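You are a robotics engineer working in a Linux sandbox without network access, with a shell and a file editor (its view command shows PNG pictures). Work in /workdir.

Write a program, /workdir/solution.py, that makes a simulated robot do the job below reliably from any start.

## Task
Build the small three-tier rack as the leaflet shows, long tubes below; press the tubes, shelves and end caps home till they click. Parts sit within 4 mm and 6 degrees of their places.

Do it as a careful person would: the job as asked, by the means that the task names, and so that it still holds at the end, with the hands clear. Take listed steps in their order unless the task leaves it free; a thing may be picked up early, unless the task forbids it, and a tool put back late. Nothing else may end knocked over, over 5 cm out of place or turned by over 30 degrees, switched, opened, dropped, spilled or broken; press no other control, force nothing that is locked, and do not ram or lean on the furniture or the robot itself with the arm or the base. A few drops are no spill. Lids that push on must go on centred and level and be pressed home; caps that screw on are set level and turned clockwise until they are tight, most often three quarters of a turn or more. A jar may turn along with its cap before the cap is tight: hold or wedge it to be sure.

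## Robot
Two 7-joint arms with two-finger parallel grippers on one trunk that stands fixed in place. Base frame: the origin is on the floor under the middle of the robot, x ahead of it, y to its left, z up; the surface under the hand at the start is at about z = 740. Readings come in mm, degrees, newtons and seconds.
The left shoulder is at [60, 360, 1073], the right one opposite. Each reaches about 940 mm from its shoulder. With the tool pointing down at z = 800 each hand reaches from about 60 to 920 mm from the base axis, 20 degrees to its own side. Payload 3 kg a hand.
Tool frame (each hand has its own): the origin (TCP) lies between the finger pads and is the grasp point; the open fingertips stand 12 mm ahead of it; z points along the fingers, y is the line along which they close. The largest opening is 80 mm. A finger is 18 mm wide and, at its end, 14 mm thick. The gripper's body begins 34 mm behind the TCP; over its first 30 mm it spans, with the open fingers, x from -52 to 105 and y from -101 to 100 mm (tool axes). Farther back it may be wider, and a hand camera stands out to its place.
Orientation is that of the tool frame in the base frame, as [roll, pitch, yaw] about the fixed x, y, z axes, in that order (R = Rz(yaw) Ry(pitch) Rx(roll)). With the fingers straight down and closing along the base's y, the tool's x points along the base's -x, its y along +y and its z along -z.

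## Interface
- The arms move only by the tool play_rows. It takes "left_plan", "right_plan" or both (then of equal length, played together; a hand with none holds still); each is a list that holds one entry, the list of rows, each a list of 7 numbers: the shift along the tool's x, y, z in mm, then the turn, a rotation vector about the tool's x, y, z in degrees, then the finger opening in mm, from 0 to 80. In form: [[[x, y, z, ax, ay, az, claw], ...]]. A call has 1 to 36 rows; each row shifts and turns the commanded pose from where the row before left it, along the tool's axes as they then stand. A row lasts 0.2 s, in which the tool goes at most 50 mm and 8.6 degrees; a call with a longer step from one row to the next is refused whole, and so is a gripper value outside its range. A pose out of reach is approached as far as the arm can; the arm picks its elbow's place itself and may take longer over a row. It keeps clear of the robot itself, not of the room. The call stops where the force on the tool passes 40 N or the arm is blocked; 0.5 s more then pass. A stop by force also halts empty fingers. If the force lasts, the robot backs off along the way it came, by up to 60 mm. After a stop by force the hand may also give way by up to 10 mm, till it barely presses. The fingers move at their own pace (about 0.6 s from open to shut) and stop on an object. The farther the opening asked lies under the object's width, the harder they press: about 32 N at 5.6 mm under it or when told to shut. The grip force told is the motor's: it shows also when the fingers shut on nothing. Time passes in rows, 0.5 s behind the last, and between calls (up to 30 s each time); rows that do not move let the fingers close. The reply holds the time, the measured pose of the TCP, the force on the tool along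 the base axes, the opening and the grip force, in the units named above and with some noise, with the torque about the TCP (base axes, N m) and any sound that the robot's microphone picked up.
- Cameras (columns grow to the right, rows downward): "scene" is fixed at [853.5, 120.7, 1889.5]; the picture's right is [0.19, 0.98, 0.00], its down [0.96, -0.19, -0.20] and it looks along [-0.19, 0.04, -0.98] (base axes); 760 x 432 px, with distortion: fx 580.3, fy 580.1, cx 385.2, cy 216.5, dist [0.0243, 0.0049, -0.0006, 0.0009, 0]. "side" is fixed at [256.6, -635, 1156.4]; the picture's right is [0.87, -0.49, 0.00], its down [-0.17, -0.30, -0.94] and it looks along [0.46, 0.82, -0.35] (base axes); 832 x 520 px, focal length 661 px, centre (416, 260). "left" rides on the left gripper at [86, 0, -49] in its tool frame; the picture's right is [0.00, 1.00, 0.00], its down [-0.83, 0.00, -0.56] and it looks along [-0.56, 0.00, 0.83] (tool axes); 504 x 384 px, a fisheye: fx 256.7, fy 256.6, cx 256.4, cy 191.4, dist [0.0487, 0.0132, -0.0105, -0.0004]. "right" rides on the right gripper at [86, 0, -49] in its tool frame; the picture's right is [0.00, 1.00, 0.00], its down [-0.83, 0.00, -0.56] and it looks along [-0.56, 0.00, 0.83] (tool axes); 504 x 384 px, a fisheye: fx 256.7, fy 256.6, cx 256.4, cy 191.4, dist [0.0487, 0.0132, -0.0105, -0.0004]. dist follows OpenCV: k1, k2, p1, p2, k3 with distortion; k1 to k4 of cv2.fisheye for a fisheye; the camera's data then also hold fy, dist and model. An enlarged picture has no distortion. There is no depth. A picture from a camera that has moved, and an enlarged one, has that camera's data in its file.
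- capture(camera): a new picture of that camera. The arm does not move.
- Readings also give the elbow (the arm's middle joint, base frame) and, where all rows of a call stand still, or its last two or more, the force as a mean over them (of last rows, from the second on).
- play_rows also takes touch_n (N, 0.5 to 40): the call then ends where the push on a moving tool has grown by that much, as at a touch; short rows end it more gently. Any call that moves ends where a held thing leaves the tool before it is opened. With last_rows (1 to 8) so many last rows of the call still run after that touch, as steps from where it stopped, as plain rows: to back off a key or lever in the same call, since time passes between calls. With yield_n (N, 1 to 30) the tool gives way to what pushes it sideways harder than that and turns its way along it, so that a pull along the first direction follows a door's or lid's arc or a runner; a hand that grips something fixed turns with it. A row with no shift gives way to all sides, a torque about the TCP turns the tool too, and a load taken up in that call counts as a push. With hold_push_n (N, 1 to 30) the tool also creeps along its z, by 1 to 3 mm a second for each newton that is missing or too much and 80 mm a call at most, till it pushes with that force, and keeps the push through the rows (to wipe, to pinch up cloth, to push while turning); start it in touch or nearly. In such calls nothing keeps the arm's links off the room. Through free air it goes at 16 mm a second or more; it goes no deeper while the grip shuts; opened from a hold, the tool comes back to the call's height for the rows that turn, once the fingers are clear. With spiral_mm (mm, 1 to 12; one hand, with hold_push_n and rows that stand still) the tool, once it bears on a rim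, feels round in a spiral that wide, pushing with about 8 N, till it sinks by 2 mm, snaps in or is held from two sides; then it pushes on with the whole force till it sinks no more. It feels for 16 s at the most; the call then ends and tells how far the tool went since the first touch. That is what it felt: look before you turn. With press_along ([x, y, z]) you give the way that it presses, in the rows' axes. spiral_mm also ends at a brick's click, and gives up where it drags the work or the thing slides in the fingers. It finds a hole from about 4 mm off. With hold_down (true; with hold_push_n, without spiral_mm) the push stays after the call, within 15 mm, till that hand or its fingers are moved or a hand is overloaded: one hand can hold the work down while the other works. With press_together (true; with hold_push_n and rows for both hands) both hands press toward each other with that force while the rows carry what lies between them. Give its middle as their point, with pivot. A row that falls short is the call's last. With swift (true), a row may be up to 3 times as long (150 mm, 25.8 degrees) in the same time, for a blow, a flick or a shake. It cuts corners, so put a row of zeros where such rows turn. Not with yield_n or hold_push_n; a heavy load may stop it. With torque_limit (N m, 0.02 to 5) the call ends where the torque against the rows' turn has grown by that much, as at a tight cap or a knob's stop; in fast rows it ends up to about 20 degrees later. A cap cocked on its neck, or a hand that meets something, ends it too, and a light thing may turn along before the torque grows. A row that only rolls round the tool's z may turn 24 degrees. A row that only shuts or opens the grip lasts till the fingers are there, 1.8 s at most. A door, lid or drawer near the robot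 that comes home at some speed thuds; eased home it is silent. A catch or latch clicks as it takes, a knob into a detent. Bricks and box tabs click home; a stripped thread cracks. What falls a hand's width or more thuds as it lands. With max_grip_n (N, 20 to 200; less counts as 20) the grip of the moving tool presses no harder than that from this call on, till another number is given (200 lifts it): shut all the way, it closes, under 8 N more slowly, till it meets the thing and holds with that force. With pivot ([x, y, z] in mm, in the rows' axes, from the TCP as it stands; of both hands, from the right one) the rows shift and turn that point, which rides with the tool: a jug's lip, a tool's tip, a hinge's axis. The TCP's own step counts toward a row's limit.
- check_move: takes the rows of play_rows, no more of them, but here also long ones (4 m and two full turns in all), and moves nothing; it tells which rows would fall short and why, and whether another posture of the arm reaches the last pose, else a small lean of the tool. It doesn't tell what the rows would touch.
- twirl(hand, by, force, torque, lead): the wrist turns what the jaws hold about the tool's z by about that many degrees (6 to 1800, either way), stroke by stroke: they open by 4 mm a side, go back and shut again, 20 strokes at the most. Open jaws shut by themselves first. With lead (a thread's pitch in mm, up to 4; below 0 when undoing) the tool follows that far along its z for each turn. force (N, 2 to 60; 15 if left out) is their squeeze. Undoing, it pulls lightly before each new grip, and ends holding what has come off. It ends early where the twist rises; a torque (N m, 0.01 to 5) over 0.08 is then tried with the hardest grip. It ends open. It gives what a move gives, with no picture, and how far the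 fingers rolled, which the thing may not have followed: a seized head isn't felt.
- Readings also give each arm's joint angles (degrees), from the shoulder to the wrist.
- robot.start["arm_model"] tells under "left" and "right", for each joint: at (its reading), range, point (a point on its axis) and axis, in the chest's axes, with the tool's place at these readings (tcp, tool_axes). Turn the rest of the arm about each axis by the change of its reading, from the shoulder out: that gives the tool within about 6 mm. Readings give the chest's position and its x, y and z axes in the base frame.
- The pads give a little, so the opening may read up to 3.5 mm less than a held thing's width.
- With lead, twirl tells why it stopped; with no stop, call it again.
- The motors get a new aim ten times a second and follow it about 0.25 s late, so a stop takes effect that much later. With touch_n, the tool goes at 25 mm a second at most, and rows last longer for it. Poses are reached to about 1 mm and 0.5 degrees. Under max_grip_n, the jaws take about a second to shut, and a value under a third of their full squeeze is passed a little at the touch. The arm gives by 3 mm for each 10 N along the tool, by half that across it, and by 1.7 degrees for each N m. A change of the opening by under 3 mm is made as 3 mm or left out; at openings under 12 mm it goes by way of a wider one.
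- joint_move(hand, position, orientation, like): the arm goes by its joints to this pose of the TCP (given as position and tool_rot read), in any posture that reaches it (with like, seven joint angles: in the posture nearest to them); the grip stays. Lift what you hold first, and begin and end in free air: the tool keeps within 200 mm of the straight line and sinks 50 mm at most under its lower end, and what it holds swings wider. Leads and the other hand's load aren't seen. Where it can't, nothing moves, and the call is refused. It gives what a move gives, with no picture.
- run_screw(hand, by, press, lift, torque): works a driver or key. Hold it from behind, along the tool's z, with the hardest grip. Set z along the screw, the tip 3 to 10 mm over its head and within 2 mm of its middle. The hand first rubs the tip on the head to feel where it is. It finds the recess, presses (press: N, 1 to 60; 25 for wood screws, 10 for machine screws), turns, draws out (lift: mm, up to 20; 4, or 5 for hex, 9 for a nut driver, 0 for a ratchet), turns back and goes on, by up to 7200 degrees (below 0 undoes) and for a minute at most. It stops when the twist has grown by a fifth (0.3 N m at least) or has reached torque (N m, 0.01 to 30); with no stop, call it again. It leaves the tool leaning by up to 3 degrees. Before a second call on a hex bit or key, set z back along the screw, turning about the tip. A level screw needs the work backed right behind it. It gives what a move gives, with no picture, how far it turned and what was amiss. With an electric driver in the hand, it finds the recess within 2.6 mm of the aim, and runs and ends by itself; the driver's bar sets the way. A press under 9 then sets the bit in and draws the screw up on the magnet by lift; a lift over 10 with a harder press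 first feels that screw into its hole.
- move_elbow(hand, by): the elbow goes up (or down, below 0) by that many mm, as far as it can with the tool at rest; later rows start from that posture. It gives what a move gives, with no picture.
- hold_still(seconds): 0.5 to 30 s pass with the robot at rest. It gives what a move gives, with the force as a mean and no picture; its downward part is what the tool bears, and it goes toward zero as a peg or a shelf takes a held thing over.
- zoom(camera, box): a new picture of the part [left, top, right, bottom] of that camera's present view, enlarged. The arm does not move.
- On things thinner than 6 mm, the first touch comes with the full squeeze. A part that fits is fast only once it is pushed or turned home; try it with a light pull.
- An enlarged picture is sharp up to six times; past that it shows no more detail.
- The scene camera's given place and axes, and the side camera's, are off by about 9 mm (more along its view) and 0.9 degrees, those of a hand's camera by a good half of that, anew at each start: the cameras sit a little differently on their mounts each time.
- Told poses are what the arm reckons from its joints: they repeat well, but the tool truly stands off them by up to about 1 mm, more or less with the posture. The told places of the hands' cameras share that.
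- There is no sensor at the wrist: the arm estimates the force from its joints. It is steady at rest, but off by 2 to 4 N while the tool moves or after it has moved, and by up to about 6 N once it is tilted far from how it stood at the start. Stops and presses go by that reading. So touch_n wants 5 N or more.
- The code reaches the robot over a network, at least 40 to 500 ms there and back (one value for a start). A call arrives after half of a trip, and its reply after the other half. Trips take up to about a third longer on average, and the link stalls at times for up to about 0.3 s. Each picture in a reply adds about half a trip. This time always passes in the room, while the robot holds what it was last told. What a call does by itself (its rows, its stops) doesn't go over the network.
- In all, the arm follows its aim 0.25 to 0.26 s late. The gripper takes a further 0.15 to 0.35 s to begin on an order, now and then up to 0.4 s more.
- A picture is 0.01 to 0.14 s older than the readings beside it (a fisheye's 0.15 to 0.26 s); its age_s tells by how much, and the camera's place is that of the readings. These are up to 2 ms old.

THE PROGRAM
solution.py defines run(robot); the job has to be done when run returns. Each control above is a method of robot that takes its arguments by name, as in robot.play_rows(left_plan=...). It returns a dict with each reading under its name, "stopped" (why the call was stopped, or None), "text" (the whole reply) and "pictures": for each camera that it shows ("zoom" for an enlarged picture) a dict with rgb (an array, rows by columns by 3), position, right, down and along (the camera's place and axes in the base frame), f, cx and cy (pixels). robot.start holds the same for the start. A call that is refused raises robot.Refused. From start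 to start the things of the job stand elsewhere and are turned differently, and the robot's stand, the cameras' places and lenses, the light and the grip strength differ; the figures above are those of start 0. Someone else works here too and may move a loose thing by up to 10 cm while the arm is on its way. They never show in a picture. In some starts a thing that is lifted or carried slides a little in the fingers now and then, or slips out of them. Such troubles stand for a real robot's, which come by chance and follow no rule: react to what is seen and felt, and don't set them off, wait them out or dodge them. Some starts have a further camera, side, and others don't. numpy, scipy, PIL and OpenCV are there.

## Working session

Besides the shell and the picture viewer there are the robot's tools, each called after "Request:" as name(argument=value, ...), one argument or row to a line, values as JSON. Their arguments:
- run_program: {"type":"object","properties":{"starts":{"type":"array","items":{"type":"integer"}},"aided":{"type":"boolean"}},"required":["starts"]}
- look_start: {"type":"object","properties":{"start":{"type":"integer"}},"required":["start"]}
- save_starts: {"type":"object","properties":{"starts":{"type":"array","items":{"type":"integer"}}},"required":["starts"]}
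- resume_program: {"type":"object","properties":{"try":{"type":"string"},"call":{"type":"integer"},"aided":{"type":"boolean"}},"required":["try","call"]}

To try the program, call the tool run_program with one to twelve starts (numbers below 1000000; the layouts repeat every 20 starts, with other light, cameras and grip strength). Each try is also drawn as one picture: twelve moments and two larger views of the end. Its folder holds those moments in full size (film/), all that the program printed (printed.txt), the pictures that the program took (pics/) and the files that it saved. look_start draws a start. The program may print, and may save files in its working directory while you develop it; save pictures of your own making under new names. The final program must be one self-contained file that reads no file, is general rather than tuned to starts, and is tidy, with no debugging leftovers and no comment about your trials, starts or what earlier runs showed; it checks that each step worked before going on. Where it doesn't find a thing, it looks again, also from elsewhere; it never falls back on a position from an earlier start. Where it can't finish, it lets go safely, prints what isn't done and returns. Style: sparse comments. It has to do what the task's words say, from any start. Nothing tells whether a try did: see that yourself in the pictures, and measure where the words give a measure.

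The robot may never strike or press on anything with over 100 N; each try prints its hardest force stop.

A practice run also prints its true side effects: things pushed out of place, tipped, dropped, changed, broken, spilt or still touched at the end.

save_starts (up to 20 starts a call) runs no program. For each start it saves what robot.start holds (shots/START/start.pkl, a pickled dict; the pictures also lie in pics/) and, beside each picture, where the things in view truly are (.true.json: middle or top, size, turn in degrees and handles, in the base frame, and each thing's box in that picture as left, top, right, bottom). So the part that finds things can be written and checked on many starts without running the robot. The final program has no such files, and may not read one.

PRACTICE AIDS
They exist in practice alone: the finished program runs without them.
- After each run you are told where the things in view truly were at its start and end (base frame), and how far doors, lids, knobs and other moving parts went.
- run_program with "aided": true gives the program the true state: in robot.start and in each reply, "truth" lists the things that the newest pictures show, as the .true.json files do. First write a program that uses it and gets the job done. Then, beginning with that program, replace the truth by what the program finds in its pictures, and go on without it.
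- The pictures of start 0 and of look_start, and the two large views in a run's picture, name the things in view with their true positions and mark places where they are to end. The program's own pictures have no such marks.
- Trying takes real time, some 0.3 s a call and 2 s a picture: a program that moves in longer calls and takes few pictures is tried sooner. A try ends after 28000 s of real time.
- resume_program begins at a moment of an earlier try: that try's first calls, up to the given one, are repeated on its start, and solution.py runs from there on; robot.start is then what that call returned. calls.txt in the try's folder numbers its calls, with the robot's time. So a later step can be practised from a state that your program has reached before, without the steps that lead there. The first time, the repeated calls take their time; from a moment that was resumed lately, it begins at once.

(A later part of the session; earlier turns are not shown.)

```bash
cd /workdir; cat dev/x1.py; cat dev/e11.py; cat dev/ortho.py; cat dev/lay.py; cat dev/tile.py
```

```text
import pickle,time
from scipy.optimize import least_squares
ALONGX=rot([0,90,0])
SHELF=([Round(frame((i*105,j*52,0)),38,9,bore=6.5) for i in(-1,1) for j in(-1,1)]
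    +[Box((i*105-4,-52,7),(i*105+4,52,31.5),axes=()) for i in(-1,1)]
    +[Box((-82.8,-52,23),(82.8,52,24),axes=(1,))]
    +[Round(frame((-105,j*52,19),ALONGX),210,4,rims=()) for j in(-1,1)]
    +[Round(frame((-82.8,j*52,19),ALONGX),165.6,4.8,rims=()) for j in(-1,1)])
def tube(L): return [Round(frame((0,0,1)),L-2,5,rims=()),Round(frame((0,0,L-1)),1,5,4,rims=(1,)),Round(frame(),1,4,5,rims=(0,))]
PANEL=[Round(frame((0,j*52,0)),52,9,bore=7) for j in(-1,1)]+[Box((-1.5,-44,0),(1.5,44,52),axes=(1,))]
CAP=[Round(frame(),14,12),Round(frame((0,0,14)),6,12,6.5,rims=(1,))]
CAM=np.array([86,0,-49.4])
def down(yaw,tilt=0.): return rot([0,0,yaw])@rot([0,-tilt,0])@np.diag([-1.,1,-1])
def yaw_of(R): return np.degrees(np.arctan2(-R[0,1],R[1,1]))
def wrap(a): return (a+180)%360-180
def fingers(w): return [Box((-11,s*w/2,-11),(11,s*(w/2+15),13)) for s in(-1,1)]+[Box((-12,s*(w/2+3),-40),(12,s*(w/2+30),-9)) for s in(-1,1)]+[Box((-35,-101,-100),(35,101,-34))]
class Arm:
    def __init__(s,r,side):
        s.r,s.side=r,side; s.last=r.start; s.delta=np.zeros(3); s.E=np.eye(4); s.aim=s.pose(); s.claw=80 if s.get('grasp_force')<5 else max(0,s.get('grip_width')-6); s.n=0
        s.pic=None
    def get(s,k): return s.last[s.side+'_'+k]
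    def pose(s): return frame(np.array(s.get('position'))+s.delta,Rotation.from_euler('xyz',s.get('tool_rot'),degrees=True).as_matrix())
    def show(s,tag=''):
        l=s.last; T=s.pose(); print(tag,'t',l['time_s'],T[:3,3],'err',T[:3,3]-s.aim[:3,3],rotvec(T[:3,:3]@s.aim[:3,:3].T),'F',s.get('force'),'T',s.get('wrist_torque'),'w',s.get('grip_width'),s.get('grasp_force'),(l['stopped'] or '')[:48],{k:v for k,v in l.items() if not k.startswith(('left','right','chest','stopped')) and k not in('text','pictures','time_s','stopped','truth')} or '')
    def play(s,poses,**k):
        for i in range(0,len(poses),36):
            rows=[]
            for T in poses[i:i+36]:
                d=inv(s.aim)@T; rows.append([*map(float,d[:3,3]),*map(float,rotvec(d[:3,:3])),float(s.claw)]); s.aim=T
            s.last=s.r.play_rows(**{s.side+'_plan':[rows]},**k)
            if s.last['stopped']: s.show('STOP'); s.aim=s.pose(); return False
        if np.linalg.norm(s.get('force'))<4.5:
            d=inv(s.aim)@s.pose(); s.aim=s.aim@twist(np.r_[d[:3,3]*.3,rotvec(d[:3,:3])*.2])
        return True
    def line(s,T,step=45):
        A=s.aim; sg=1 if s.side=='left' else -1
        dy=wrap(yaw_of(T[:3,:3])-yaw_of(A[:3,:3]))
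        head=lambda T:np.degrees(np.arctan2(T[1,3]-360*sg,T[0,3]-60))
        q=s.get('joint angles')[6]+sg*(dy-head(T)+head(A))
        if q>119+16: dy-=360*sg
        if q<-209-16: dy+=360*sg
        w=rotvec(A[:3,:3].T@rot([0,0,-dy])@T[:3,:3]); d=T[:3,3]-A[:3,3]
        n=int(max(1,np.ceil(np.linalg.norm(d)/step),np.ceil((abs(dy)+np.linalg.norm(w))/8.4)))
        return [frame(A[:3,3]+d*t,rot([0,0,dy*t])@A[:3,:3]@rot(w*t)) for t in np.arange(1,n+1)/n]
    def go(s,T,step=45,wait=0,**k): return s.play(s.line(T,step)+[T]*wait,**k)
    def up(s,dz,**k): return s.go(frame((0,0,dz))@s.aim,**k)
    def grip(s,w,**k): s.claw=w; return s.play([s.aim],**k)
    def look(s,X=None,name=None,margin=8):
        T=s.pose(); 
        if X is None: r=s.r.capture(camera=s.side)
        else:
            RC=Rotation.from_matrix(np.c_[[0,1,0],[-.8269,0,-.5624],[-.5624,0,.8269]]).as_matrix()
            v=View(FISH,T@frame(CAM,RC)@s.E); uv=v.project(X); lo=np.maximum(uv.min(0)-margin,0); hi=np.minimum(uv.max(0)+margin,[504,384])
            r=s.r.zoom(camera=s.side,box=[float(a) for a in(*lo,*hi)])
        s.truth=r.get('truth')
        v=View(list(r['pictures'].values())[0]); v.T=v.told@s.E
        d=v.told[:3,3]-T[:3,:3]@CAM-T[:3,3]
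        if np.linalg.norm(d)<2.5: s.delta=s.delta+d; s.aim=frame(d)@s.aim
        v.tool=s.pose(); v.blockers=[(fingers(s.get('grip_width')),v.tool)]
        if name: cv2.imwrite(name+'.png',v.rgb[:,:,::-1]); pickle.dump((v.pic,v.T,v.tool,s.get('grip_width')),open(name+'.pkl','wb'))
        return v
FISH=dict(rgb=np.zeros((384,504,3),np.uint8),f=256.7,fy=256.6,cx=256.4,cy=191.4,dist=[0.0487,0.0132,-0.0105,-0.0004],model='fisheye')
def search(v,model,T,span,step,dzs=(0,),yaws=(0,)):
    P,D=v.outline(model,T); X=apply(T,P); uv,n=v.normals(X,D@T[:3,:3].T)
    px=np.linalg.norm(v.project(X+step*v.T[:3,0])-uv,axis=1).mean()
    img=cv2.GaussianBlur(v.img,(0,0),max(px*.4,.3)); gx,gy=cv2.Sobel(img,-1,1,0)/8,cv2.Sobel(img,-1,0,1)/8
    a=np.arange(-span,span+.01,step); best=(-1,)
    for dz in dzs:
      for y in yaws:
        G=np.array([(i,j,dz) for i in a for j in a]); Ty=T@flat(0,0,0,y)
        u=v.project(apply(Ty,P)[None]+G[:,None])
        g=np.linalg.norm(v.sample(gx,u)*n[:,:1]+v.sample(gy,u)*n[:,1:],axis=2); sc=(g/(g+5)).mean(1)
        if sc.max()>best[0]: best=sc.max(),frame(G[sc.argmax()])@Ty
    return best[1]
def fit(views,model,T0,sig,reaches=(6,4,3,2,2),start=None):
    T=T0 if start is None else start; sig=np.array(sig,float); d=inv(T0)@T; x=np.r_[d[:3,3],rotvec(d[:3,:3])]
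    for reach in reaches:
        obs=[]
        for v in views:
            P,D=v.outline(model,T); uv,n=v.normals(apply(T,P),D@T[:3,:3].T); off,w=v.seek(uv,n,reach); obs.append((v,P,uv+off[:,None]*n,n,np.sqrt(w)))
        f=lambda x:np.concatenate([((v.project(apply(T0@twist(x),P))-t)*n).sum(1)*w for v,P,t,n,w in obs])
        for it in range(3):
            r=f(x); J=np.array([(f(x+e*1e-3)-r)/1e-3 for e in np.eye(6)]).T; W=1/(1+(r/max(reach/4,.4))**2)/4
            x=x-np.linalg.solve(J.T@(J*W[:,None])+np.diag(sig**-2),J.T@(W*r)+x/sig**2)
        T=T0@twist(x)
    w=np.concatenate([o[4] for o in obs])**2
    return T,float((w*(abs(r)<.8)).mean())
def corners(T,lo,hi): return apply(T,[(x,y,z) for x in(lo[0],hi[0]) for y in(lo[1],hi[1]) for z in(lo[2],hi[2])])
def calibrate(a,B):
    V=[]
    for yaw,tilt,back,hz in [(0,15,90,190),(70,0,110,200),(-70,0,110,200),(0,35,120,150)]:
        R=down(yaw,tilt); C=B[:3,3]+rot([0,0,yaw])@[-back,0,hz+30]
        a.go(frame(C-R@CAM,R),wait=1); v=a.look(corners(B,(-114,-61,0),(114,61,38)),f'cal{a.side}{len(V)}',12)
        if not V:
            T=search(v,SHELF,B,12,2,(-6,-3,0,3,6),(-1,0,1)); T,q=fit([v],SHELF,T,[9]*3+[1]*3,(8,6,4,3,2)); a.E=inv(v.told)@B@inv(T)@v.T; v.T=v.told@a.E
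        T=search(v,SHELF,B,6,1,(-2,0,2)); T,q=fit([v],SHELF,T,[9]*3+[1]*3); print('cal',q,(inv(B)@T)[:3,3])
        P,D=v.outline(SHELF,T); uv,n=v.normals(apply(T,P),D@T[:3,:3].T); off,w=v.seek(uv,n,2); V.append((v,P,uv+off[:,None]*n,n,np.sqrt(w)))
        f=lambda x:np.concatenate([((v.project(apply(B@twist(x[6:]),P),v.told@twist(x[:6]))-t)*n).sum(1)*w for v,P,t,n,w in V]+[3*x/[4,4,4,.4,.4,.4,9,9,2,.1,.1,3]])
        r=least_squares(f,np.r_[a.E[:3,3],rotvec(a.E[:3,:3]),np.zeros(6)],loss='soft_l1',f_scale=1); a.E=twist(r.x[:6]); B1=B@twist(r.x[6:])
        print('  ',r.x,np.median(abs(r.fun)))
    return B1
def truth(robot,name): return [flat(*t['centre'][:2],740,t['yaw']) for t in robot.start['truth'] if t['name']==name]
def ov(name,v,*mt):
    im=None
    for m,T in mt: im=draw(v,m,T,1.5,im)
    cv2.imwrite(name+'.png',im)

def allt(a): print('   TRUTH',[(t['name'][:9],t['centre'],t['yaw'],t['tilt'],t['foot_top_z']) for t in a.truth if abs(t['centre'][0]-BASE[0])<130 and abs(t['centre'][1]-BASE[1])<130])
BASE=[526,177]
def side(robot,X,w,name,cam='side'):
    p=robot.start['pictures'].get(cam) or SIDE; u,v=View(p).project(X); r=robot.zoom(camera=cam,box=[float(a) for a in(u-w/2,v-w*.31,u+w/2,v+w*.31)]); cv2.imwrite(name+'.png',r['pictures']['zoom']['rgb'][:,:,::-1]); pickle.dump(r,open(name+'.pkl','wb')); return r
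def put_tube(a,T,L,B,S,yaw,k,mode,tilt=0,yaw0=0):
    T=frame(T[:3,3]+[0,0,5]); top=T[:3,3]+[0,0,L]; R=down(yaw0,tilt); safe=max(S[2]+L+10,900+L)
    a.claw=30; a.go(frame((*top[:2],safe),R)); a.go(frame(top+[0,0,30],R),wait=1)
    v=a.look(corners(T,(-12,-12,20),(12,12,L)),f't{k}a'); v.blockers.append(([Box((-100,-100,-5),(100,100,22))],T))
    T=search(v,tube(L),T,3,.5); T,q=fit([v],tube(L),T,[2,2,.3,1,1,.01]); print('tube',T[:3,3],T[:3,2],q)
    a.go(frame(apply(T,[0,0,L-15]),R),step=15); a.grip(0); H=inv(a.pose())@T
    a.up(safe-a.aim[2,3],step=30); S=np.array(S)
    R=down(yaw,tilt); a.go(frame((*S[:2],safe),R)); a.go(frame(S+[0,0,L-15+10],R),wait=1)
    v=a.look(corners(frame(S),(-15,-15,-38),(15,15,L-15)),f't{k}b'); 
    T2,q=fit([v],tube(L),v.tool@H,[1,1,2,1,1,.01]); H2=inv(v.tool)@T2; print('held',H[:3,3],H2[:3,3],H2[:3,2],q)
    v.blockers.append((tube(L),T2)); B2=search(v,SHELF,B,4,1); B2,q=fit([v],SHELF,B2,[2,2,.2,.01,.01,.2]); S2=apply(B2@inv(B),S); print('socket',S,S2,q)
    a.go(frame(S2+[0,0,3]-T2[:3,3])@v.tool); a.show('above'); a.up(-14,step=5)
    a.up(-18,step=1.5,touch_n=19)
    a.show(f'{k} depth {S2[2]-(a.pose()@H2)[2,3]:.1f}'); 
    a.grip(30); a.aim=a.pose(); a.up(safe-a.aim[2,3])
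    return B2
def put_panel(a,P,B,end,ztop,k,probe):
    y=wrap(yaw_of(P)+90); y=y if abs(y)<=90 else wrap(y+180); R=down(y); a.claw=30; safe=max(ztop+70,950)
    a.go(frame((*P[:2,3],safe),R)); a.go(frame(apply(P,[0,0,52+70]),R),wait=1); v=a.look(corners(P,(-12,-64,0),(12,64,52)),f'p{k}a')
    P=search(v,PANEL,P,3,1); P,q=fit([v],PANEL,P,[2,2,.3,.1,.1,1]); print('panel',P[:3,3],yaw_of(P),q); ov(f'p{k}a_o',v,(PANEL,P))
    R=down(y+wrap(2*(yaw_of(P)+90-y))/2); a.go(frame(apply(P,[0,0,46]),R),step=20); a.grip(0); a.show('grip'); H=inv(a.pose())@P
    a.up(safe-a.aim[2,3],step=30)
    G=B@flat(end*105,0,ztop-B[2,3]+8,0); 
    if abs(wrap(yaw_of((G@inv(H))[:3,:3])-20))>90: G=G@flat(0,0,0,180)
    T=G@inv(H); a.go(frame((0,0,safe-T[2,3]))@T); a.go(T,wait=1); a.look(None,f'p{k}f')
    v=a.look(corners(G,(-12,-64,-40),(12,64,52)),f'p{k}b'); P2,q=fit([v],PANEL,v.tool@H,[1,1,1,1,1,1]); H2=inv(v.tool)@P2; d=inv(H)@H2; print('held',d[:3,3],rotvec(d[:3,:3]),q); ov(f'p{k}b_o',v,(PANEL,P2))
    a.go(frame((0,0,-5))@G@inv(H2)); a.show('above'); side(a.r,a.aim[:3,3],300,f'p{k}s')
    for i in range(probe):
        ok=a.up(-60,step=4,touch_n=6); a.show(f'bottom {(a.pose()@H2)[2,3]:.1f}')
        if not ok: break
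    side(a.r,a.aim[:3,3],300,f'p{k}t')
    a.grip(30); a.show('open'); a.up(safe-a.aim[2,3]); a.show('up'); a.look(None,f'p{k}c'); allt(a)
def run(robot):
    L,a=Arm(robot,'left'),Arm(robot,'right'); out=[]
    def snap(h):
        r=robot.capture(camera=h.side); out.append(dict(side=h.side,pic=r['pictures'][h.side],truth=r.get('truth'),read={k:v for k,v in h.last.items() if k not in('pictures','truth')}))
    L.go(frame((480,370,1080),down(10,-12)),wait=1); a.go(frame((480,-340,1080),down(-5,-12)),wait=1); snap(L); snap(a)
    a.go(frame((660,-170,1060),down(0,-22)),wait=1); snap(a)
    a.go(frame((470,-10,1080),down(0,-12)),wait=1); snap(a)
    a.go(frame((480,-340,1080),down(0,0)))
    L.go(frame((660,330,1060),down(0,-22)),wait=1); snap(L)
    L.go(frame((470,120,1080),down(0,-12)),wait=1); snap(L)
    pickle.dump((robot.start,out),open('survey.pkl','wb'))
    B=truth(robot,'black rack shelf')[0]
    if abs(B[0,3]-634)+abs(B[1,3]-154)<3:
        L.claw=13; T=frame(apply(B,[105,0,24]),down(yaw_of(B)-90)); L.go(frame((0,0,100))@T); L.go(T,step=5,touch_n=6); L.grip(0); L.show('grip'); L.up(80,step=10)
        T=frame(T[:3,3]+[-170,-70,0],down(yaw_of(B)-90+35)); L.go(frame((0,0,80))@T); L.go(T,step=5,touch_n=6); L.grip(13); L.up(200)
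import sys; sys.path.insert(0,'dev')
from vis import *; import pickle
def load(s):
    st,out=pickle.load(open(f'data/s{s}.pkl','rb')); return st,out
gx,gy=np.meshgrid(np.arange(1200,200,-3.),np.arange(850,-520,-3.),indexing='ij')
def ortho(v,z=740):
    X=np.dstack([gx,gy,gx*0+z]); uv=v.project(X); im=v.sample(v.rgb,uv); ok=v.inside(uv)&((X-v.eye)@v.T[:3,2]>0)
    return im,ok,uv
if __name__=='__main__':
    ims=[]
    for s in range(20,40):
        st,out=load(s); A=[];W=[]
        for o in out:
            v=View(o['pic']); im,ok,uv=ortho(v); ok&=(uv[...,1]<255)|((abs(uv[...,0]-256)>165)&(uv[...,1]<335))
            A.append(im); W.append(ok*(1/(np.linalg.norm(np.dstack([gx,gy])-v.eye[:2],axis=2)+50)))
        A=np.array(A); W=np.array(W); k=W.argmax(0); im=np.take_along_axis(A,k[None,...,None],0)[0]*(W.max(0)>0)[...,None]
        im=np.ascontiguousarray(im[:,:,::-1].astype(np.uint8)); cv2.putText(im,str(s),(4,20),0,.7,(0,255,255),2)
        for x in range(300,1200,100): cv2.line(im,(0,(1200-x)//3),(8,(1200-x)//3),(0,255,255),1+(x%500==0))
        for y in range(-500,900,100): cv2.line(im,((850-y)//3,326),((850-y)//3,334),(0,255,255),1+(y%500==0))
        ims.append(im)
    cv2.imwrite('v/t1.png',np.vstack([np.hstack(ims[i:i+4]) for i in range(0,20,4)]))
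import json,pickle,glob,numpy as np
for s in range(20):
    d=pickle.load(open(f'shots/{s}/start.pkl','rb'))
    T={}
    for f in glob.glob(f'shots/{s}/pics/*.true.json'):
        for t in json.load(open(f))['things']:
            T[(t['name'],tuple(t['centre']))]=t
    print('---',s,'L',d['left_position'],d['left_tool_rot'],'R',d['right_position'],d['right_tool_rot'],'chest',d['chest position'],np.round(d['chest axes'][0],3), list(d['pictures']))
    sc=d['pictures']['scene']; print('   scene',sc['position'],sc['along'],sc['f'])
    for n in sorted(set(k[0] for k in T)):
        L=[t for k,t in T.items() if k[0]==n]
        if 'tube' in n:
            c=np.array([t['centre'] for t in L]); print('  ',n,len(L),c.mean(0),L[0]['yaw'])
        else: print('  ',n,[(int(t['centre'][0]),int(t['centre'][1]),int(t['centre'][2]),int(t['yaw'])) for t in L])
import cv2,sys,numpy as np
# tile.py out cols width files...
out,cols,w=sys.argv[1],int(sys.argv[2]),int(sys.argv[3]); ims=[]
for f in sys.argv[4:]:
    im=cv2.imread(f); im=cv2.resize(im,(w,int(im.shape[0]*w/im.shape[1])),interpolation=cv2.INTER_AREA if im.shape[1]>w else cv2.INTER_CUBIC)
    cv2.putText(im,f.split('/')[-1][:-4],(4,16),0,0.5,(0,255,255),1); ims.append(im)
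h=max(i.shape[0] for i in ims); ims=[np.pad(i,((0,h-i.shape[0]),(0,0),(0,0))) for i in ims]
while len(ims)%cols: ims.append(np.zeros_like(ims[0]))
cv2.imwrite(out,np.vstack([np.hstack(ims[i:i+cols]) for i in range(0,len(ims),cols)]))
```

```bash
cd /workdir; python3 dev/lay.py; cat dev/e6.py dev/e8.py dev/e10.py
```

```text
--- 0 L [603.2, 299.7, 1099.9] [180.0, 0.0, -179.9] R [561.8, -245.5, 1035.6] [-180.0, 0.0, -179.9] chest [-0.0, -0.2, 1073.0] [1. 0. 0.] ['scene', 'right', 'left', 'side']
   scene [ 853.5  120.7 1889.5] [-0.1945  0.0377 -0.9802] 580.3
   black rack shelf [(721, 151, 759, -2)]
   blue rack shelf [(792, 553, 759, -85)]
   end cap [(553, 343, 750, 179)]
   long rack tube 4 [838.   -58.25 807.  ] -85.0
   red rack shelf [(577, 608, 759, 128)]
   short rack tube 4 [790. -62. 790.] -85.0
   stiff side panel [(493, -151, 766, -4), (591, -214, 766, -118), (682, -13, 766, -25), (645, -143, 766, 96)]
--- 1 L [526.6, 213.1, 1092.6] [180.0, 0.0, 179.9] R [580.4, -274.2, 1095.8] [-180.0, 0.0, 180.0] chest [0.1, 0.1, 1072.9] [1. 0. 0.] ['scene', 'right', 'left', 'side']
   scene [ 407.8  203.9 1819.8] [ 0.2722 -0.1871 -0.9439] 480.8
   black rack shelf [(806, 126, 759, -89)]
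   blue rack shelf [(835, 408, 759, -91)]
   end cap [(710, 155, 750, 119)]
   long rack tube 4 [ 844. -131.  807.] -95.0
   red rack shelf [(632, 321, 759, 93)]
   short rack tube 4 [ 797. -127.  790.] -95.0
   stiff side panel [(674, 13, 766, -12), (661, -174, 766, 100), (670, -294, 766, -179), (548, -213, 766, -3)]
--- 2 L [641.3, 271.9, 1044.4] [-180.0, -0.1, 180.0] R [492.8, -177.4, 1004.4] [-180.0, 0.0, -180.0] chest [0.1, -0.0, 1073.2] [1. 0. 0.] ['scene', 'right', 'left', 'side']
   scene [ 278.2   67.  1822.8] [ 0.2667  0.0234 -0.9635] 527.9
   black rack shelf [(681, 141, 759, 106)]
   blue rack shelf [(657, 468, 759, 32)]
   end cap [(470, 327, 750, 82)]
   long rack tube 4 [ 711.25 -109.75  807.  ] -77.0
   red rack shelf [(442, 539, 759, -96)]
   short rack tube 4 [ 664.5 -120.5  790. ] -77.0
   stiff side panel [(505, -25, 766, 72), (591, -80, 766, -179), (452, -177, 766, 2), (516, -174, 766, -161)]
--- 3 L [474.5, 266.3, 995.5] [-180.0, 0.0, -180.0] R [560.9, -207.5, 1094.7] [179.9, 0.1, -180.0] chest [-0.1, 0.1, 1072.9] [1. 0. 0.] ['scene', 'right', 'left', 'side']
   scene [ 456.1  141.7 1857.6] [ 0.1113 -0.0117 -0.9937] 435.1
   black rack shelf [(725, 191, 759, -93)]
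   blue rack shelf [(855, 524, 759, -1)]
   end cap [(746, 401, 750, -19)]
   long rack tube 4 [ 831.25 -128.    807.  ] -93.0
   red rack shelf [(594, 523, 759, -113)]
   short rack tube 4 [ 783.25 -126.    790.  ] -93.0
   stiff side panel [(667, -4, 766, 79), (547, -167, 766, -95), (550, -246, 766, -112), (504, -55, 766, 128)]
--- 4 L [396.7, 348.2, 1032.4] [180.0, 0.0, 180.0] R [433.5, -551.8, 1083.6] [180.0, 0.0, -180.0] chest [0.1, 0.2, 1073.1] [1. 0. 0.] ['scene', 'right', 'left', 'side']
   scene [ 355.9 -218.6 1975. ] [ 0.2394  0.3054 -0.9216] 580.3
   black rack shelf [(638, 318, 759, 40)]
   blue rack shelf [(765, 582, 759, -132)]
   end cap [(440, 443, 750, -111)]
   long rack tube 4 [729.    16.25 807.  ] -97.0
   red rack shelf [(537, 613, 759, 90)]
   short rack tube 4 [681.    22.25 790.  ] -97.0
   stiff side panel [(435, 267, 766, 176), (527, -38, 766, 108), (763, -127, 766, 78), (508, 92, 766, 131)]
--- 5 L [560.2, 156.7, 1054.9] [179.8, 0.0, 179.9] R [521.6, -307.7, 1029.0] [180.0, 0.0, -179.9] chest [0.0, 0.0, 1073.0] [1. 0. 0.] ['scene', 'right', 'left', 'side']
   scene [ 367.1  177.4 1867.8] [ 0.2146 -0.1407 -0.9665] 395.2
   black rack shelf [(634, 154, 759, 96)]
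   blue rack shelf [(726, 443, 759, 68)]
   end cap [(474, 343, 750, 68)]
   long rack tube 4 [ 774.5 -192.   807. ] -91.0
   red rack shelf [(540, 511, 759, -89)]
   short rack tube 4 [ 726.5 -192.   790. ] -91.0
   stiff side panel [(563, -101, 766, 99), (576, -207, 766, 99), (545, -317, 766, -118), (530, -254, 766, -90)]
--- 6 L [586.3, 334.7, 1011.7] [179.9, -0.1, 179.9] R [596.2, -168.7, 1086.5] [180.0, 0.0, -180.0] chest [0.2, 0.1, 1072.9] [1. 0. 0.] ['scene', 'right', 'left', 'side']
   scene [ 269.3   58.8 2144.4] [ 0.212   0.0827 -0.9738] 523.9
   black rack shelf [(740, 322, 759, -80)]
   blue rack shelf [(747, 606, 759, 169)]
   end cap [(507, 262, 750, -94)]
   long rack tube 4 [789. -48. 807.] -90.0
   red rack shelf [(541, 536, 759, -91)]
   short rack tube 4 [741. -48. 790.] -90.0
   stiff side panel [(564, 40, 766, 158), (579, -170, 766, 78), (679, 43, 766, 170), (478, -76, 766, 1)]
--- 7 L [642.6, 172.4, 1040.8] [-180.0, 0.0, -179.9] R [617.5, -313.8, 1101.8] [180.0, 0.0, -179.9] chest [-0.0, 0.1, 1073.0] [1. 0. 0.] ['scene', 'right', 'left', 'side']
   scene [  97.9   49.9 1841.5] [ 0.4194 -0.0092 -0.9078] 580.3
   black rack shelf [(607, 149, 759, -90)]
   blue rack shelf [(582, 404, 759, -13)]
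   end cap [(416, 272, 750, -6)]
   long rack tube 4 [ 649.  -175.5  807. ] -102.0
   red rack shelf [(376, 475, 759, 89)]
   short rack tube 4 [ 602.  -165.5  790. ] -102.0
   stiff side panel [(428, -15, 766, 95), (483, -170, 766, 64), (517, -314, 766, -86), (377, -297, 766, 120)]
--- 8 L [559.3, 269.2, 1099.7] [-180.0, 0.0, -179.9] R [498.9, -279.6, 1020.5] [180.0, 0.0, -180.0] chest [0.1, 0.1, 1073.1] [1. 0. 0.] ['scene', 'right', 'left', 'side']
   scene [ 487.2  -96.5 1836.7] [ 0.1708  0.0993 -0.9803] 375.2
   black rack shelf [(760, 138, 759, -97)]
   blue rack shelf [(763, 460, 759, -112)]
   end cap [(545, 311, 750, 164)]
   long rack tube 4 [ 845.  -163.5  807. ] -82.0
   red rack shelf [(543, 474, 759, -86)]
   short rack tube 4 [ 797.5 -170.   790. ] -82.0
   stiff side panel [(504, -229, 766, -13), (633, -305, 766, 109), (682, -61, 766, 179), (518, -84, 766, -176)]
--- 9 L [473.3, 292.8, 1056.7] [179.9, -0.1, 180.0] R [667.9, -187.5, 1091.5] [-180.0, 0.0, -180.0] chest [0.0, 0.1, 1073.0] [1. 0. 0.] ['scene', 'right', 'left', 'side']
   scene [ 592.7  131.1 1866.7] [ 0.0362 -0.0168 -0.9992] 461.2
   black rack shelf [(718, 189, 759, 59)]
   blue rack shelf [(886, 532, 759, 179)]
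   end cap [(707, 408, 750, -3)]
   long rack tube 4 [ 804.5 -102.   807. ] -113.0
   red rack shelf [(541, 520, 759, 85)]
   short rack tube 4 [760.25 -83.5  790.  ] -113.0
   stiff side panel [(667, -140, 766, 179), (527, -12, 766, -84), (530, -222, 766, -76), (556, -141, 766, -116)]
--- 10 L [628.5, 301.1, 1025.6] [-180.0, 0.0, -180.0] R [646.1, -241.0, 1004.4] [-180.0, 0.0, -179.9] chest [-0.1, -0.1, 1072.8] [1. 0. 0.] ['scene', 'right', 'left', 'side']
   scene [ 310.7  106.7 1796.9] [ 2.623e-01 -4.000e-04 -9.650e-01] 476.1
   black rack shelf [(703, 200, 759, 102)]
   blue rack shelf [(770, 510, 759, -94)]
   end cap [(580, 218, 750, -136)]
   long rack tube 4 [ 767.25 -118.    807.  ] -103.0
   red rack shelf [(545, 500, 759, -97)]
   short rack tube 4 [ 720.25 -107.25  790.  ] -103.0
   stiff side panel [(523, -32, 766, -108), (591, -98, 766, -94), (530, 38, 766, 77), (530, -157, 766, 94)]
--- 11 L [516.6, 233.2, 1053.2] [179.9, 0.1, 179.5] R [554.6, -172.3, 1079.6] [180.0, 0.0, -179.9] chest [0.0, -0.1, 1073.2] [1. 0. 0.] ['scene', 'right', 'left', 'side']
   scene [ 393.7   45.5 1799.6] [ 0.1133  0.0476 -0.9924] 386.7
   black rack shelf [(610, 182, 759, -90)]
   blue rack shelf [(696, 442, 759, -82)]
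   end cap [(440, 259, 750, -54)]
   long rack tube 4 [ 587. -133.  807.] -92.0
   red rack shelf [(535, 475, 759, 94)]
   short rack tube 4 [ 539. -131.  790.] -92.0
   stiff side panel [(728, 117, 766, 23), (746, -53, 766, -13), (434, -167, 766, 55), (434, -52, 766, 79)]
--- 12 L [490.1, 335.6, 1035.5] [-180.0, 0.0, -180.0] R [556.9, -15.0, 1087.3] [180.0, 0.0, -180.0] chest [0.1, -0.1, 1073.0] [1. 0. 0.] ['scene', 'right', 'left', 'side']
   scene [ 842.8  298.  1823.9] [-0.2817 -0.0241 -0.9592] 580.3
   black rack shelf [(627, 321, 759, 92)]
   blue rack shelf [(683, 610, 759, -107)]
   end cap [(432, 414, 750, -169)]
   long rack tube 4 [750.25  45.   807.  ] -93.0
   red rack shelf [(475, 580, 759, -103)]
   short rack tube 4 [702.5  47.  790. ] -93.0
   stiff side panel [(674, -145, 766, 94), (442, -122, 766, -80), (582, -49, 766, 21), (594, 121, 766, -175)]
--- 13 L [596.9, 161.2, 1047.6] [179.9, -0.1, 179.9] R [490.8, -184.1, 1060.3] [180.0, 0.0, -179.9] chest [-0.0, -0.1, 1072.8] [1. 0. 0.] ['scene', 'right', 'left', 'side']
   scene [ 333.6  195.4 1871.5] [ 0.13   -0.1422 -0.9813] 357.0
   black rack shelf [(666, 203, 759, -100)]
   blue rack shelf [(735, 476, 759, 161)]
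   end cap [(532, 171, 750, -34)]
   long rack tube 4 [ 709.75 -154.    807.  ] -88.0
   red rack shelf [(456, 476, 759, -102)]
   short rack tube 4 [ 661.75 -156.    790.  ] -88.0
   stiff side panel [(519, 10, 766, 179), (420, -131, 766, 153), (533, -92, 766, 85), (432, -279, 766, 65)]
--- 14 L [466.4, 286.9, 1044.2] [-180.0, 0.0, -180.0] R [511.6, -137.1, 1096.9] [180.0, 0.0, 180.0] chest [-0.1, 0.1, 1073.0] [1. 0. 0.] ['scene', 'right', 'left', 'side']
   scene [ 216.3   86.6 1810. ] [ 0.2754  0.0954 -0.9566] 431.6
   black rack shelf [(690, 271, 759, 86)]
   blue rack shelf [(652, 539, 759, -72)]
   end cap [(362, 300, 750, 141)]
   long rack tube 4 [747. -27. 807.] -93.0
   red rack shelf [(454, 509, 759, -96)]
   short rack tube 4 [699. -25. 790.] -93.0
   stiff side panel [(428, 31, 766, -31), (583, -6, 766, -153), (479, -139, 766, 86), (499, -219, 766, -118)]
--- 15 L [613.2, 275.9, 1024.0] [-180.0, 0.0, -180.0] R [540.1, -265.7, 1065.3] [-180.0, 0.0, -180.0] chest [0.0, -0.1, 1073.1] [1. 0. 0.] ['scene', 'right', 'left', 'side']
   scene [ 169.2  125.  1781.8] [ 0.3734 -0.0832 -0.9239] 574.9
   black rack shelf [(526, 177, 759, 100)]
   blue rack shelf [(724, 464, 759, 89)]
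   end cap [(394, 270, 750, -19)]
   long rack tube 4 [ 683.5 -210.5  807. ] -111.0
   red rack shelf [(428, 462, 759, -92)]
   short rack tube 4 [ 638.75 -193.25  790.  ] -111.0
   stiff side panel [(329, -155, 766, -180), (407, -20, 766, 126), (448, -144, 766, 114), (511, -23, 766, -6)]
--- 16 L [617.6, 196.7, 1072.4] [179.8, 0.0, 180.0] R [495.7, -241.9, 1031.4] [180.0, 0.0, 180.0] chest [0.1, -0.2, 1073.1] [1. 0. 0.] ['scene', 'right', 'left', 'side']
   scene [ 428.1   29.9 1891.8] [ 0.0963  0.0295 -0.9949] 580.3
   black rack shelf [(666, 103, 759, -90)]
   blue rack shelf [(634, 424, 759, -85)]
   end cap [(476, 221, 750, 141)]
   long rack tube 4 [ 668.75 -205.    807.  ] -89.0
   red rack shelf [(462, 429, 759, -98)]
   short rack tube 4 [ 620.75 -206.    790.  ] -89.0
   stiff side panel [(513, -69, 766, 122), (814, -277, 766, 177), (510, -328, 766, -73), (530, 70, 766, -120)]
--- 17 L [592.2, 291.9, 1095.5] [-180.0, 0.0, 180.0] R [592.7, -249.1, 1088.7] [180.0, 0.0, 180.0] chest [-0.0, -0.1, 1073.2] [1. 0. 0.] ['scene', 'right', 'left', 'side']
   scene [ 365.8   60.4 1850.6] [ 0.1384  0.0172 -0.9902] 412.7
   black rack shelf [(723, 158, 759, 177)]
   blue rack shelf [(758, 501, 759, 14)]
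   end cap [(652, 341, 750, -13)]
   long rack tube 4 [ 728.5 -154.5  807. ] -79.0
   red rack shelf [(517, 443, 759, -75)]
   short rack tube 4 [ 681.25 -163.5   790.  ] -79.0
   stiff side panel [(653, 30, 766, -111), (605, -303, 766, -95), (535, -132, 766, -178), (477, -228, 766, 172)]
--- 18 L [621.2, 207.6, 1097.9] [180.0, 0.0, -179.9] R [476.1, -221.7, 1061.9] [-180.0, -0.1, -179.8] chest [0.1, -0.1, 1073.2] [1. 0. 0.] ['scene', 'right', 'left', 'side']
   scene [ 293.2  124.1 2173.6] [ 0.2873  0.0043 -0.9578] 580.3
   black rack shelf [(689, 132, 759, -91)]
   blue rack shelf [(791, 414, 759, -111)]
   end cap [(492, 280, 750, 13)]
   long rack tube 4 [ 806.25 -156.25  807.  ] -70.0
   red rack shelf [(591, 430, 759, -87)]
   short rack tube 4 [ 761.25 -172.5   790.  ] -70.0
   stiff side panel [(593, -170, 766, 6), (566, -76, 766, 95), (460, -129, 766, -5), (532, -268, 766, -13)]
--- 19 L [662.7, 218.2, 1082.6] [-180.0, 0.0, 180.0] R [519.0, -213.7, 1092.9] [-180.0, -0.1, 180.0] chest [0.0, 0.1, 1072.9] [1. 0. 0.] ['scene', 'right', 'left', 'side']
   scene [ 820.9 -161.2 1784.8] [-0.1203  0.241  -0.963 ] 462.8
   black rack shelf [(716, 186, 759, -6)]
   blue rack shelf [(786, 463, 759, 103)]
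   end cap [(525, 230, 750, 10)]
   long rack tube 4 [ 816.5 -162.5  807. ] -101.0
   red rack shelf [(613, 437, 759, -85)]
   short rack tube 4 [ 769.5 -153.5  790. ] -101.0
   stiff side panel [(584, -64, 766, 61), (709, 53, 766, 77), (544, -148, 766, -111), (628, -274, 766, 83)]
def run(robot):
    L,a=Arm(robot,'left'),Arm(robot,'right')
    L.E=np.array(STATE['EL']); a.E=np.array(STATE['ER']); B=np.array(STATE['B'])
    L.go(frame(B[:3,3]+[-30,0,250],down(0)),wait=1); v=L.look(corners(B,(-114,-61,0),(114,61,150)),'base')
    RACK=SHELF+[Round(frame((i*105,j*52,90)),58,5,rims=()) for i in(-1,1) for j in(-1,1)]+[Round(frame((i*105,j*52,148)),1,5,4,rims=(1,)) for i in(-1,1) for j in(-1,1)]+[Round(frame((i*105,j*52,38)),52,9,rims=(1,)) for i in(-1,1) for j in(-1,1)]+[Box((i*105-1.5,-44,38),(i*105+1.5,44,90),axes=(1,)) for i in(-1,1)]
    B=search(v,RACK,B,4,1); B,q=fit([v],RACK,B,[2,2,.5,.05,.05,.5]); print(B[:3,3],yaw_of(B),q); ov('base_o',v,(RACK,B))
    S=flat(724,464,739.5,89+180); L.claw=13
    L.go(frame((700,420,980),down(0,10))); L.go(frame((690,420,900),down(0,10)),wait=1); v=L.look(corners(S,(-114,-61,0),(114,61,38)),'sa')
    S=search(v,SHELF,S,4,1); S,q=fit([v],SHELF,S,[2,2,.3,.1,.1,1]); print(S[:3,3],yaw_of(S),q)
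    T=frame(apply(S,[105,0,24]),down(yaw_of(S)+90)); L.go(frame((0,0,40))@T); L.go(T,step=5,touch_n=6); L.show('at'); L.grip(0); L.show('grip'); H=inv(L.pose())@S
    L.up(30,step=8,wait=3); L.show('lift'); L.up(200,step=30,wait=1); L.look(None,'sf')
    def held(name):
        v=L.look(corners(L.pose()@H,(-20,-61,0),(114,61,38)),name); T,q=fit([v],SHELF,v.tool@H@flat(105,0,24,0)@flat(-105,0,-24,0),[1,1,1,1,2,1],(8,6,4,3,2,2)); d=inv(v.tool@H@flat(105,0,24,0))@T@flat(105,0,24,0); print('held',d[:3,3],rotvec(d[:3,:3]),q); ov(name+'_o',v,(SHELF,T)); return inv(v.tool)@T
    H2=held('sb')
    G=B@flat(0,0,149+8,180); L.go(frame((0,0,40))@G@inv(H2)); L.go(G@inv(H2),wait=2); L.show('hover'); H2=held('sc'); L.look(None,'sd'); L.go(G@inv(H2),wait=1)
    v=L.look(corners(G,(-114,-61,-60),(114,61,38)),'se')
    Bl=inv(B)@L.pose()@H2; print('left thinks',Bl[:3,3],rotvec(Bl[:3,:3]))
    T=search(v,SHELF,L.pose()@H2,4,1,(-4,-2,0,2)); T,q=fit([v],SHELF,T,[2,2,2,1,1,1]); v.blockers.append((SHELF,T)); B2=search(v,RACK,B,4,1); B2,q2=fit([v],RACK,B2,[2,2,.5,.05,.05,.5]); d=inv(B2)@T; print('same picture',d[:3,3],rotvec(d[:3,:3]),q,q2); ov('se_o',v,(RACK,B2))
    side(robot,G[:3,3],260,'ss')
    L.up(-5); 
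    for i in range(14):
        L.up(-2); L.show(f'depth {B[2,3]+149-(L.pose()@H2)[2,3]:.1f}')
        if L.get('force')[2]>18: break
    side(robot,G[:3,3],260,'st'); L.grip(13); L.show('open'); L.up(40); L.look(None,'sg'); allt(L); side(robot,G[:3,3],260,'su')
    L.grip(0)
    for e in(-1,1):
        X=apply(B,[e*105,0,149-14+32+12]); R=down(yaw_of(B)-90); L.go(frame(X+[0,0,40],R)); L.go(frame(X+[0,0,8],R))
        for i in range(16):
            L.up(-2); L.show(f'press {e} {L.pose()[2,3]-X[2]:.1f}')
            if L.get('force')[2]>34 or L.last['stopped']: break
        L.go(frame(X+[0,0,40],R)); L.look(None,f'sh{e}'); allt(L)
    print('B',B.tolist())
def run(robot):
    L,a=Arm(robot,'left'),Arm(robot,'right')
    L.E=np.array(STATE['EL']); a.E=np.array(STATE['ER']); B=flat(525.3,175.7,875,99)
    L.claw=13; L.look(None); a.look(None)
    L.go(frame((430,440,1080),down(0)))
    for k,p in enumerate([(665,-127),(648,-171),(630,-216),(613,-261)]):
        B=put_tube(a,flat(*p,740,0),90,B,apply(B,[(105,-52,38),(105,52,38),(-105,-52,38),(-105,52,38)][k]),30,k,1)
    a.go(frame(B[:3,3]+[-30,-30,200],down(30)),wait=1); v=a.look(corners(B,(-114,-61,0),(114,61,120)),'base'); B=search(v,SHELF,B,4,1); B,q=fit([v],SHELF,B,[2,2,.2,.01,.01,.5]); print(B[:3,3],yaw_of(B),q); allt(a)
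    put_panel(a,flat(448,-144,740,114),B,1,989,0,2)
    put_panel(a,flat(329,-155,740,-180),B,-1,989,1,2)
    a.go(frame((400,-200,1080),down(0)))
    L.go(frame(B[:3,3]+[-30,0,220],down(0)),wait=1); v=L.look(corners(B,(-114,-61,0),(114,61,120)),'base2')
    B=search(v,SHELF,B,4,1); B,q=fit([v],SHELF,B,[2,2,.5,.05,.05,.5]); print(B[:3,3],yaw_of(B),q); ov('base_o',v,(SHELF,B))
    S=flat(428,462,739.5,-92); L.claw=13
    L.go(frame((400,430,1080),down(0,10))); L.go(frame((400,430,900),down(0,10)),wait=1); v=L.look(corners(S,(-114,-61,0),(114,61,38)),'sa')
    S=search(v,SHELF,S,4,1); S,q=fit([v],SHELF,S,[2,2,.3,.1,.1,1]); print(S[:3,3],yaw_of(S),q)
    T=frame(apply(S,[105,0,24]),down(yaw_of(S)+90)); L.go(frame((0,0,40))@T); L.go(T,step=5,touch_n=6); L.grip(0); L.show('grip'); H=inv(L.pose())@S
    L.up(30,step=8,wait=3); L.up(260,step=30,wait=1)
    G=B@flat(0,0,114+8,180); L.go(frame((0,0,30))@G@inv(H)); L.go(G@inv(H),wait=2); L.show('hover')
    L.up(-24,step=3,touch_n=6); L.show('down'); L.grip(13); L.up(50); L.grip(0)
    X=apply(B,[0,0,114-13+24+12]); L.go(frame(X+[0,0,50],L.aim[:3,:3])); L.go(frame(X+[0,0,4],L.aim[:3,:3])); L.up(-20,step=2,touch_n=28); L.show('press'); L.up(60)
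    L.go(frame((450,180,1130),down(0)),wait=1); L.look(None,'top'); print(L.truth)
    print('B',B.tolist())
def run(robot):
    L,a=Arm(robot,'left'),Arm(robot,'right')
    L.E=np.array(STATE['EL']); a.E=np.array(STATE['ER'])
    def J(t): L.show(t); print('      ',L.get('joint angles'),L.get('elbow'))
    L.claw=40; R=down(0)
    for p in [(450,180,1130),(354,270,1100),(354,270,1000),(354,270,900),(354,270,830),(394,270,800),(380,270,900),(367,270,1000),(354,270,1080)]:
        L.go(frame(p,R)); J(str(p))
    B=flat(428,462,739.5,-92)
    L.go(frame((420,430,900),down(0,10)),wait=1); v=L.look(corners(B,(-114,-61,0),(114,61,38)),'sa')
    B=search(v,SHELF,B,4,1); B,q=fit([v],SHELF,B,[2,2,.3,.1,.1,1]); print(B[:3,3],yaw_of(B),q)
    for k,(p,s) in enumerate([((394,270),(105,52)),((395,130),(105,-52))]):
        C=flat(*p,740,0); R=down(0)
        L.go(frame((p[0]-10,p[1],870),R)); L.go(frame((p[0]-10,p[1],810),R),wait=1); v=L.look(corners(C,(-22,-22,0),(22,22,20)),f'c{k}a')
        C=search(v,CAP,C,4,1); C,q=fit([v],CAP,C,[2,2,.3,.1,.1,.01]); print('cap',C[:3,3],q); ov(f'c{k}a_o',v,(CAP,C))
        L.go(frame(C[:3,3]+[0,0,50],R)); L.go(frame(C[:3,3]+[0,0,[14,17][k]],R),step=5,touch_n=6); L.grip(0); L.show('grip'); H=inv(L.pose())@C
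        L.up(80)
        S=apply(B,[*s,38]); L.go(frame(S+[0,0,50],R)); L.go(frame(S+[0,0,35],R),wait=1)
        v=L.look(corners(frame(S),(-22,-22,-38),(22,22,50)),f'c{k}b'); C2,q=fit([v],CAP,v.tool@H,[1,1,1,1,1,.01]); H2=inv(v.tool)@C2; print('held',H[:3,3],H2[:3,3],q)
        v.blockers.append((CAP,C2)); B2=search(v,SHELF,B,4,1); B,q=fit([v],SHELF,B2,[2,2,.2,.01,.01,.2]); S=apply(B,[*s,38]); print('socket',S,q); ov(f'c{k}b_o',v,(SHELF,B))
        side(robot,S,150,f'c{k}s')
        L.go(frame(S+[0,0,3]-C2[:3,3])@v.tool)
        for i in range(20):
            L.up(-1.5); L.show(f'depth {S[2]-(L.pose()@H2)[2,3]:.1f}')
            if L.get('force')[2]>22 or L.last['stopped']: break
        side(robot,S,150,f'c{k}t')
        L.aim=L.pose(); L.grip(40); L.up(50); v=L.look(corners(frame(S),(-22,-22,-38),(22,22,50)),f'c{k}c'); print([t for t in L.truth if 'cap' in t['name']]); side(robot,S,150,f'c{k}u')
```

```bash
cd /workdir; python3 dev/ortho.py; ls shots/0/pics; cat shots/0/pics/000_scene.true.json | head -c 2500; ls runs | tail -30
```

```text
000_left.json
000_left.png
000_left.true.json
000_right.json
000_right.png
000_right.true.json
000_scene.json
000_scene.png
000_scene.true.json
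000_side.json
000_side.png
000_side.true.json
{"time_s": 0.0, "things": [{"name": "black rack shelf", "centre": [721.0, 151.0, 759.0], "size": [228.0, 122.0, 38.0], "yaw": -2.0, "tilt": 0, "foot_top_z": [740.0, 778.0], "box": [346, 198, 427, 322]}, {"name": "stiff side panel", "centre": [493.0, -151.0, 766.0], "size": [18.0, 122.0, 52.0], "yaw": -4.0, "tilt": 0, "foot_top_z": [740.0, 792.0], "box": [181, 167, 249, 189]}, {"name": "stiff side panel", "centre": [591.0, -214.0, 766.0], "size": [18.0, 122.0, 52.0], "yaw": -118.0, "tilt": 0, "foot_top_z": [740.0, 792.0], "box": [173, 199, 210, 263]}, {"name": "stiff side panel", "centre": [682.0, -13.0, 766.0], "size": [18.0, 122.0, 52.0], "yaw": -25.0, "tilt": 0, "foot_top_z": [740.0, 792.0], "box": [267, 244, 331, 268]}, {"name": "stiff side panel", "centre": [645.0, -143.0, 766.0], "size": [18.0, 122.0, 52.0], "yaw": 96.0, "tilt": 0, "foot_top_z": [740.0, 792.0], "box": [217, 219, 245, 282]}, {"name": "long rack tube", "centre": [832.0, 13.0, 807.0], "size": [10.0, 10.0, 125.0], "yaw": -85.0, "tilt": 0, "foot_top_z": [745.0, 870.0], "box": [318, 326, 329, 333]}, {"name": "long rack tube", "centre": [836.0, -34.0, 807.0], "size": [10.0, 10.0, 125.0], "yaw": -85.0, "tilt": 0, "foot_top_z": [745.0, 870.0], "box": [291, 334, 305, 340]}, {"name": "long rack tube", "centre": [840.0, -82.0, 807.0], "size": [10.0, 10.0, 125.0], "yaw": -85.0, "tilt": 0, "foot_top_z": [745.0, 870.0], "box": [265, 342, 281, 348]}, {"name": "long rack tube", "centre": [844.0, -130.0, 807.0], "size": [10.0, 10.0, 125.0], "yaw": -85.0, "tilt": 0, "foot_top_z": [745.0, 870.0], "box": [237, 348, 257, 356]}, {"name": "blue rack shelf", "centre": [792.0, 553.0, 759.0], "size": [228.0, 122.0, 38.0], "yaw": -85.0, "tilt": 0, "foot_top_z": [740.0, 778.0], "box":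 [527, 209, 663, 301]}, {"name": "short rack tube", "centre": [784.0, 10.0, 790.0], "size": [10.0, 10.0, 90.0], "yaw": -85.0, "tilt": 0, "foot_top_z": [745.0, 835.0], "box": [313, 301, 323, 309]}, {"name": "short rack tube", "centre": [788.0, -38.0, 790.0], "size": [10.0, 10.0, 90.0], "yaw": -85.0, "tilt": 0, "foot_top_z": [745.0, 835.0], "box": [288, 309, 300, 315]}, {"name": "short rack tube", "centre": [792.0, -86.0, 790.0], "size": [10.0, 10.0, 90.0], "yaw": -85.0, "tilt": 0, "foot_top_z": [745.0, 835.0], "box": [262, 316, 275, 322]}, {"name": "short rack tube", "centre": [796.0, -134.0, 790.0], "size": [10.0, 10.0, 90.0], "yaw": -85.0, "tilt": 0, "foot_top_z": [745.0, 835.0], "box": [236, 323, 250, 330]}, {"name": "red rack shel008_start15
009_start15
010_start15
011_start15
012_start15
013_start15
014_start15
015_start15
016_start15
017_start25
018_start20
018_start21
018_start22
018_start23
018_start24
018_start26
018_start27
018_start28
018_start29
018_start30
019_start31
019_start32
019_start33
019_start34
019_start35
019_start36
019_start37
019_start38
019_start39
020_start15
```

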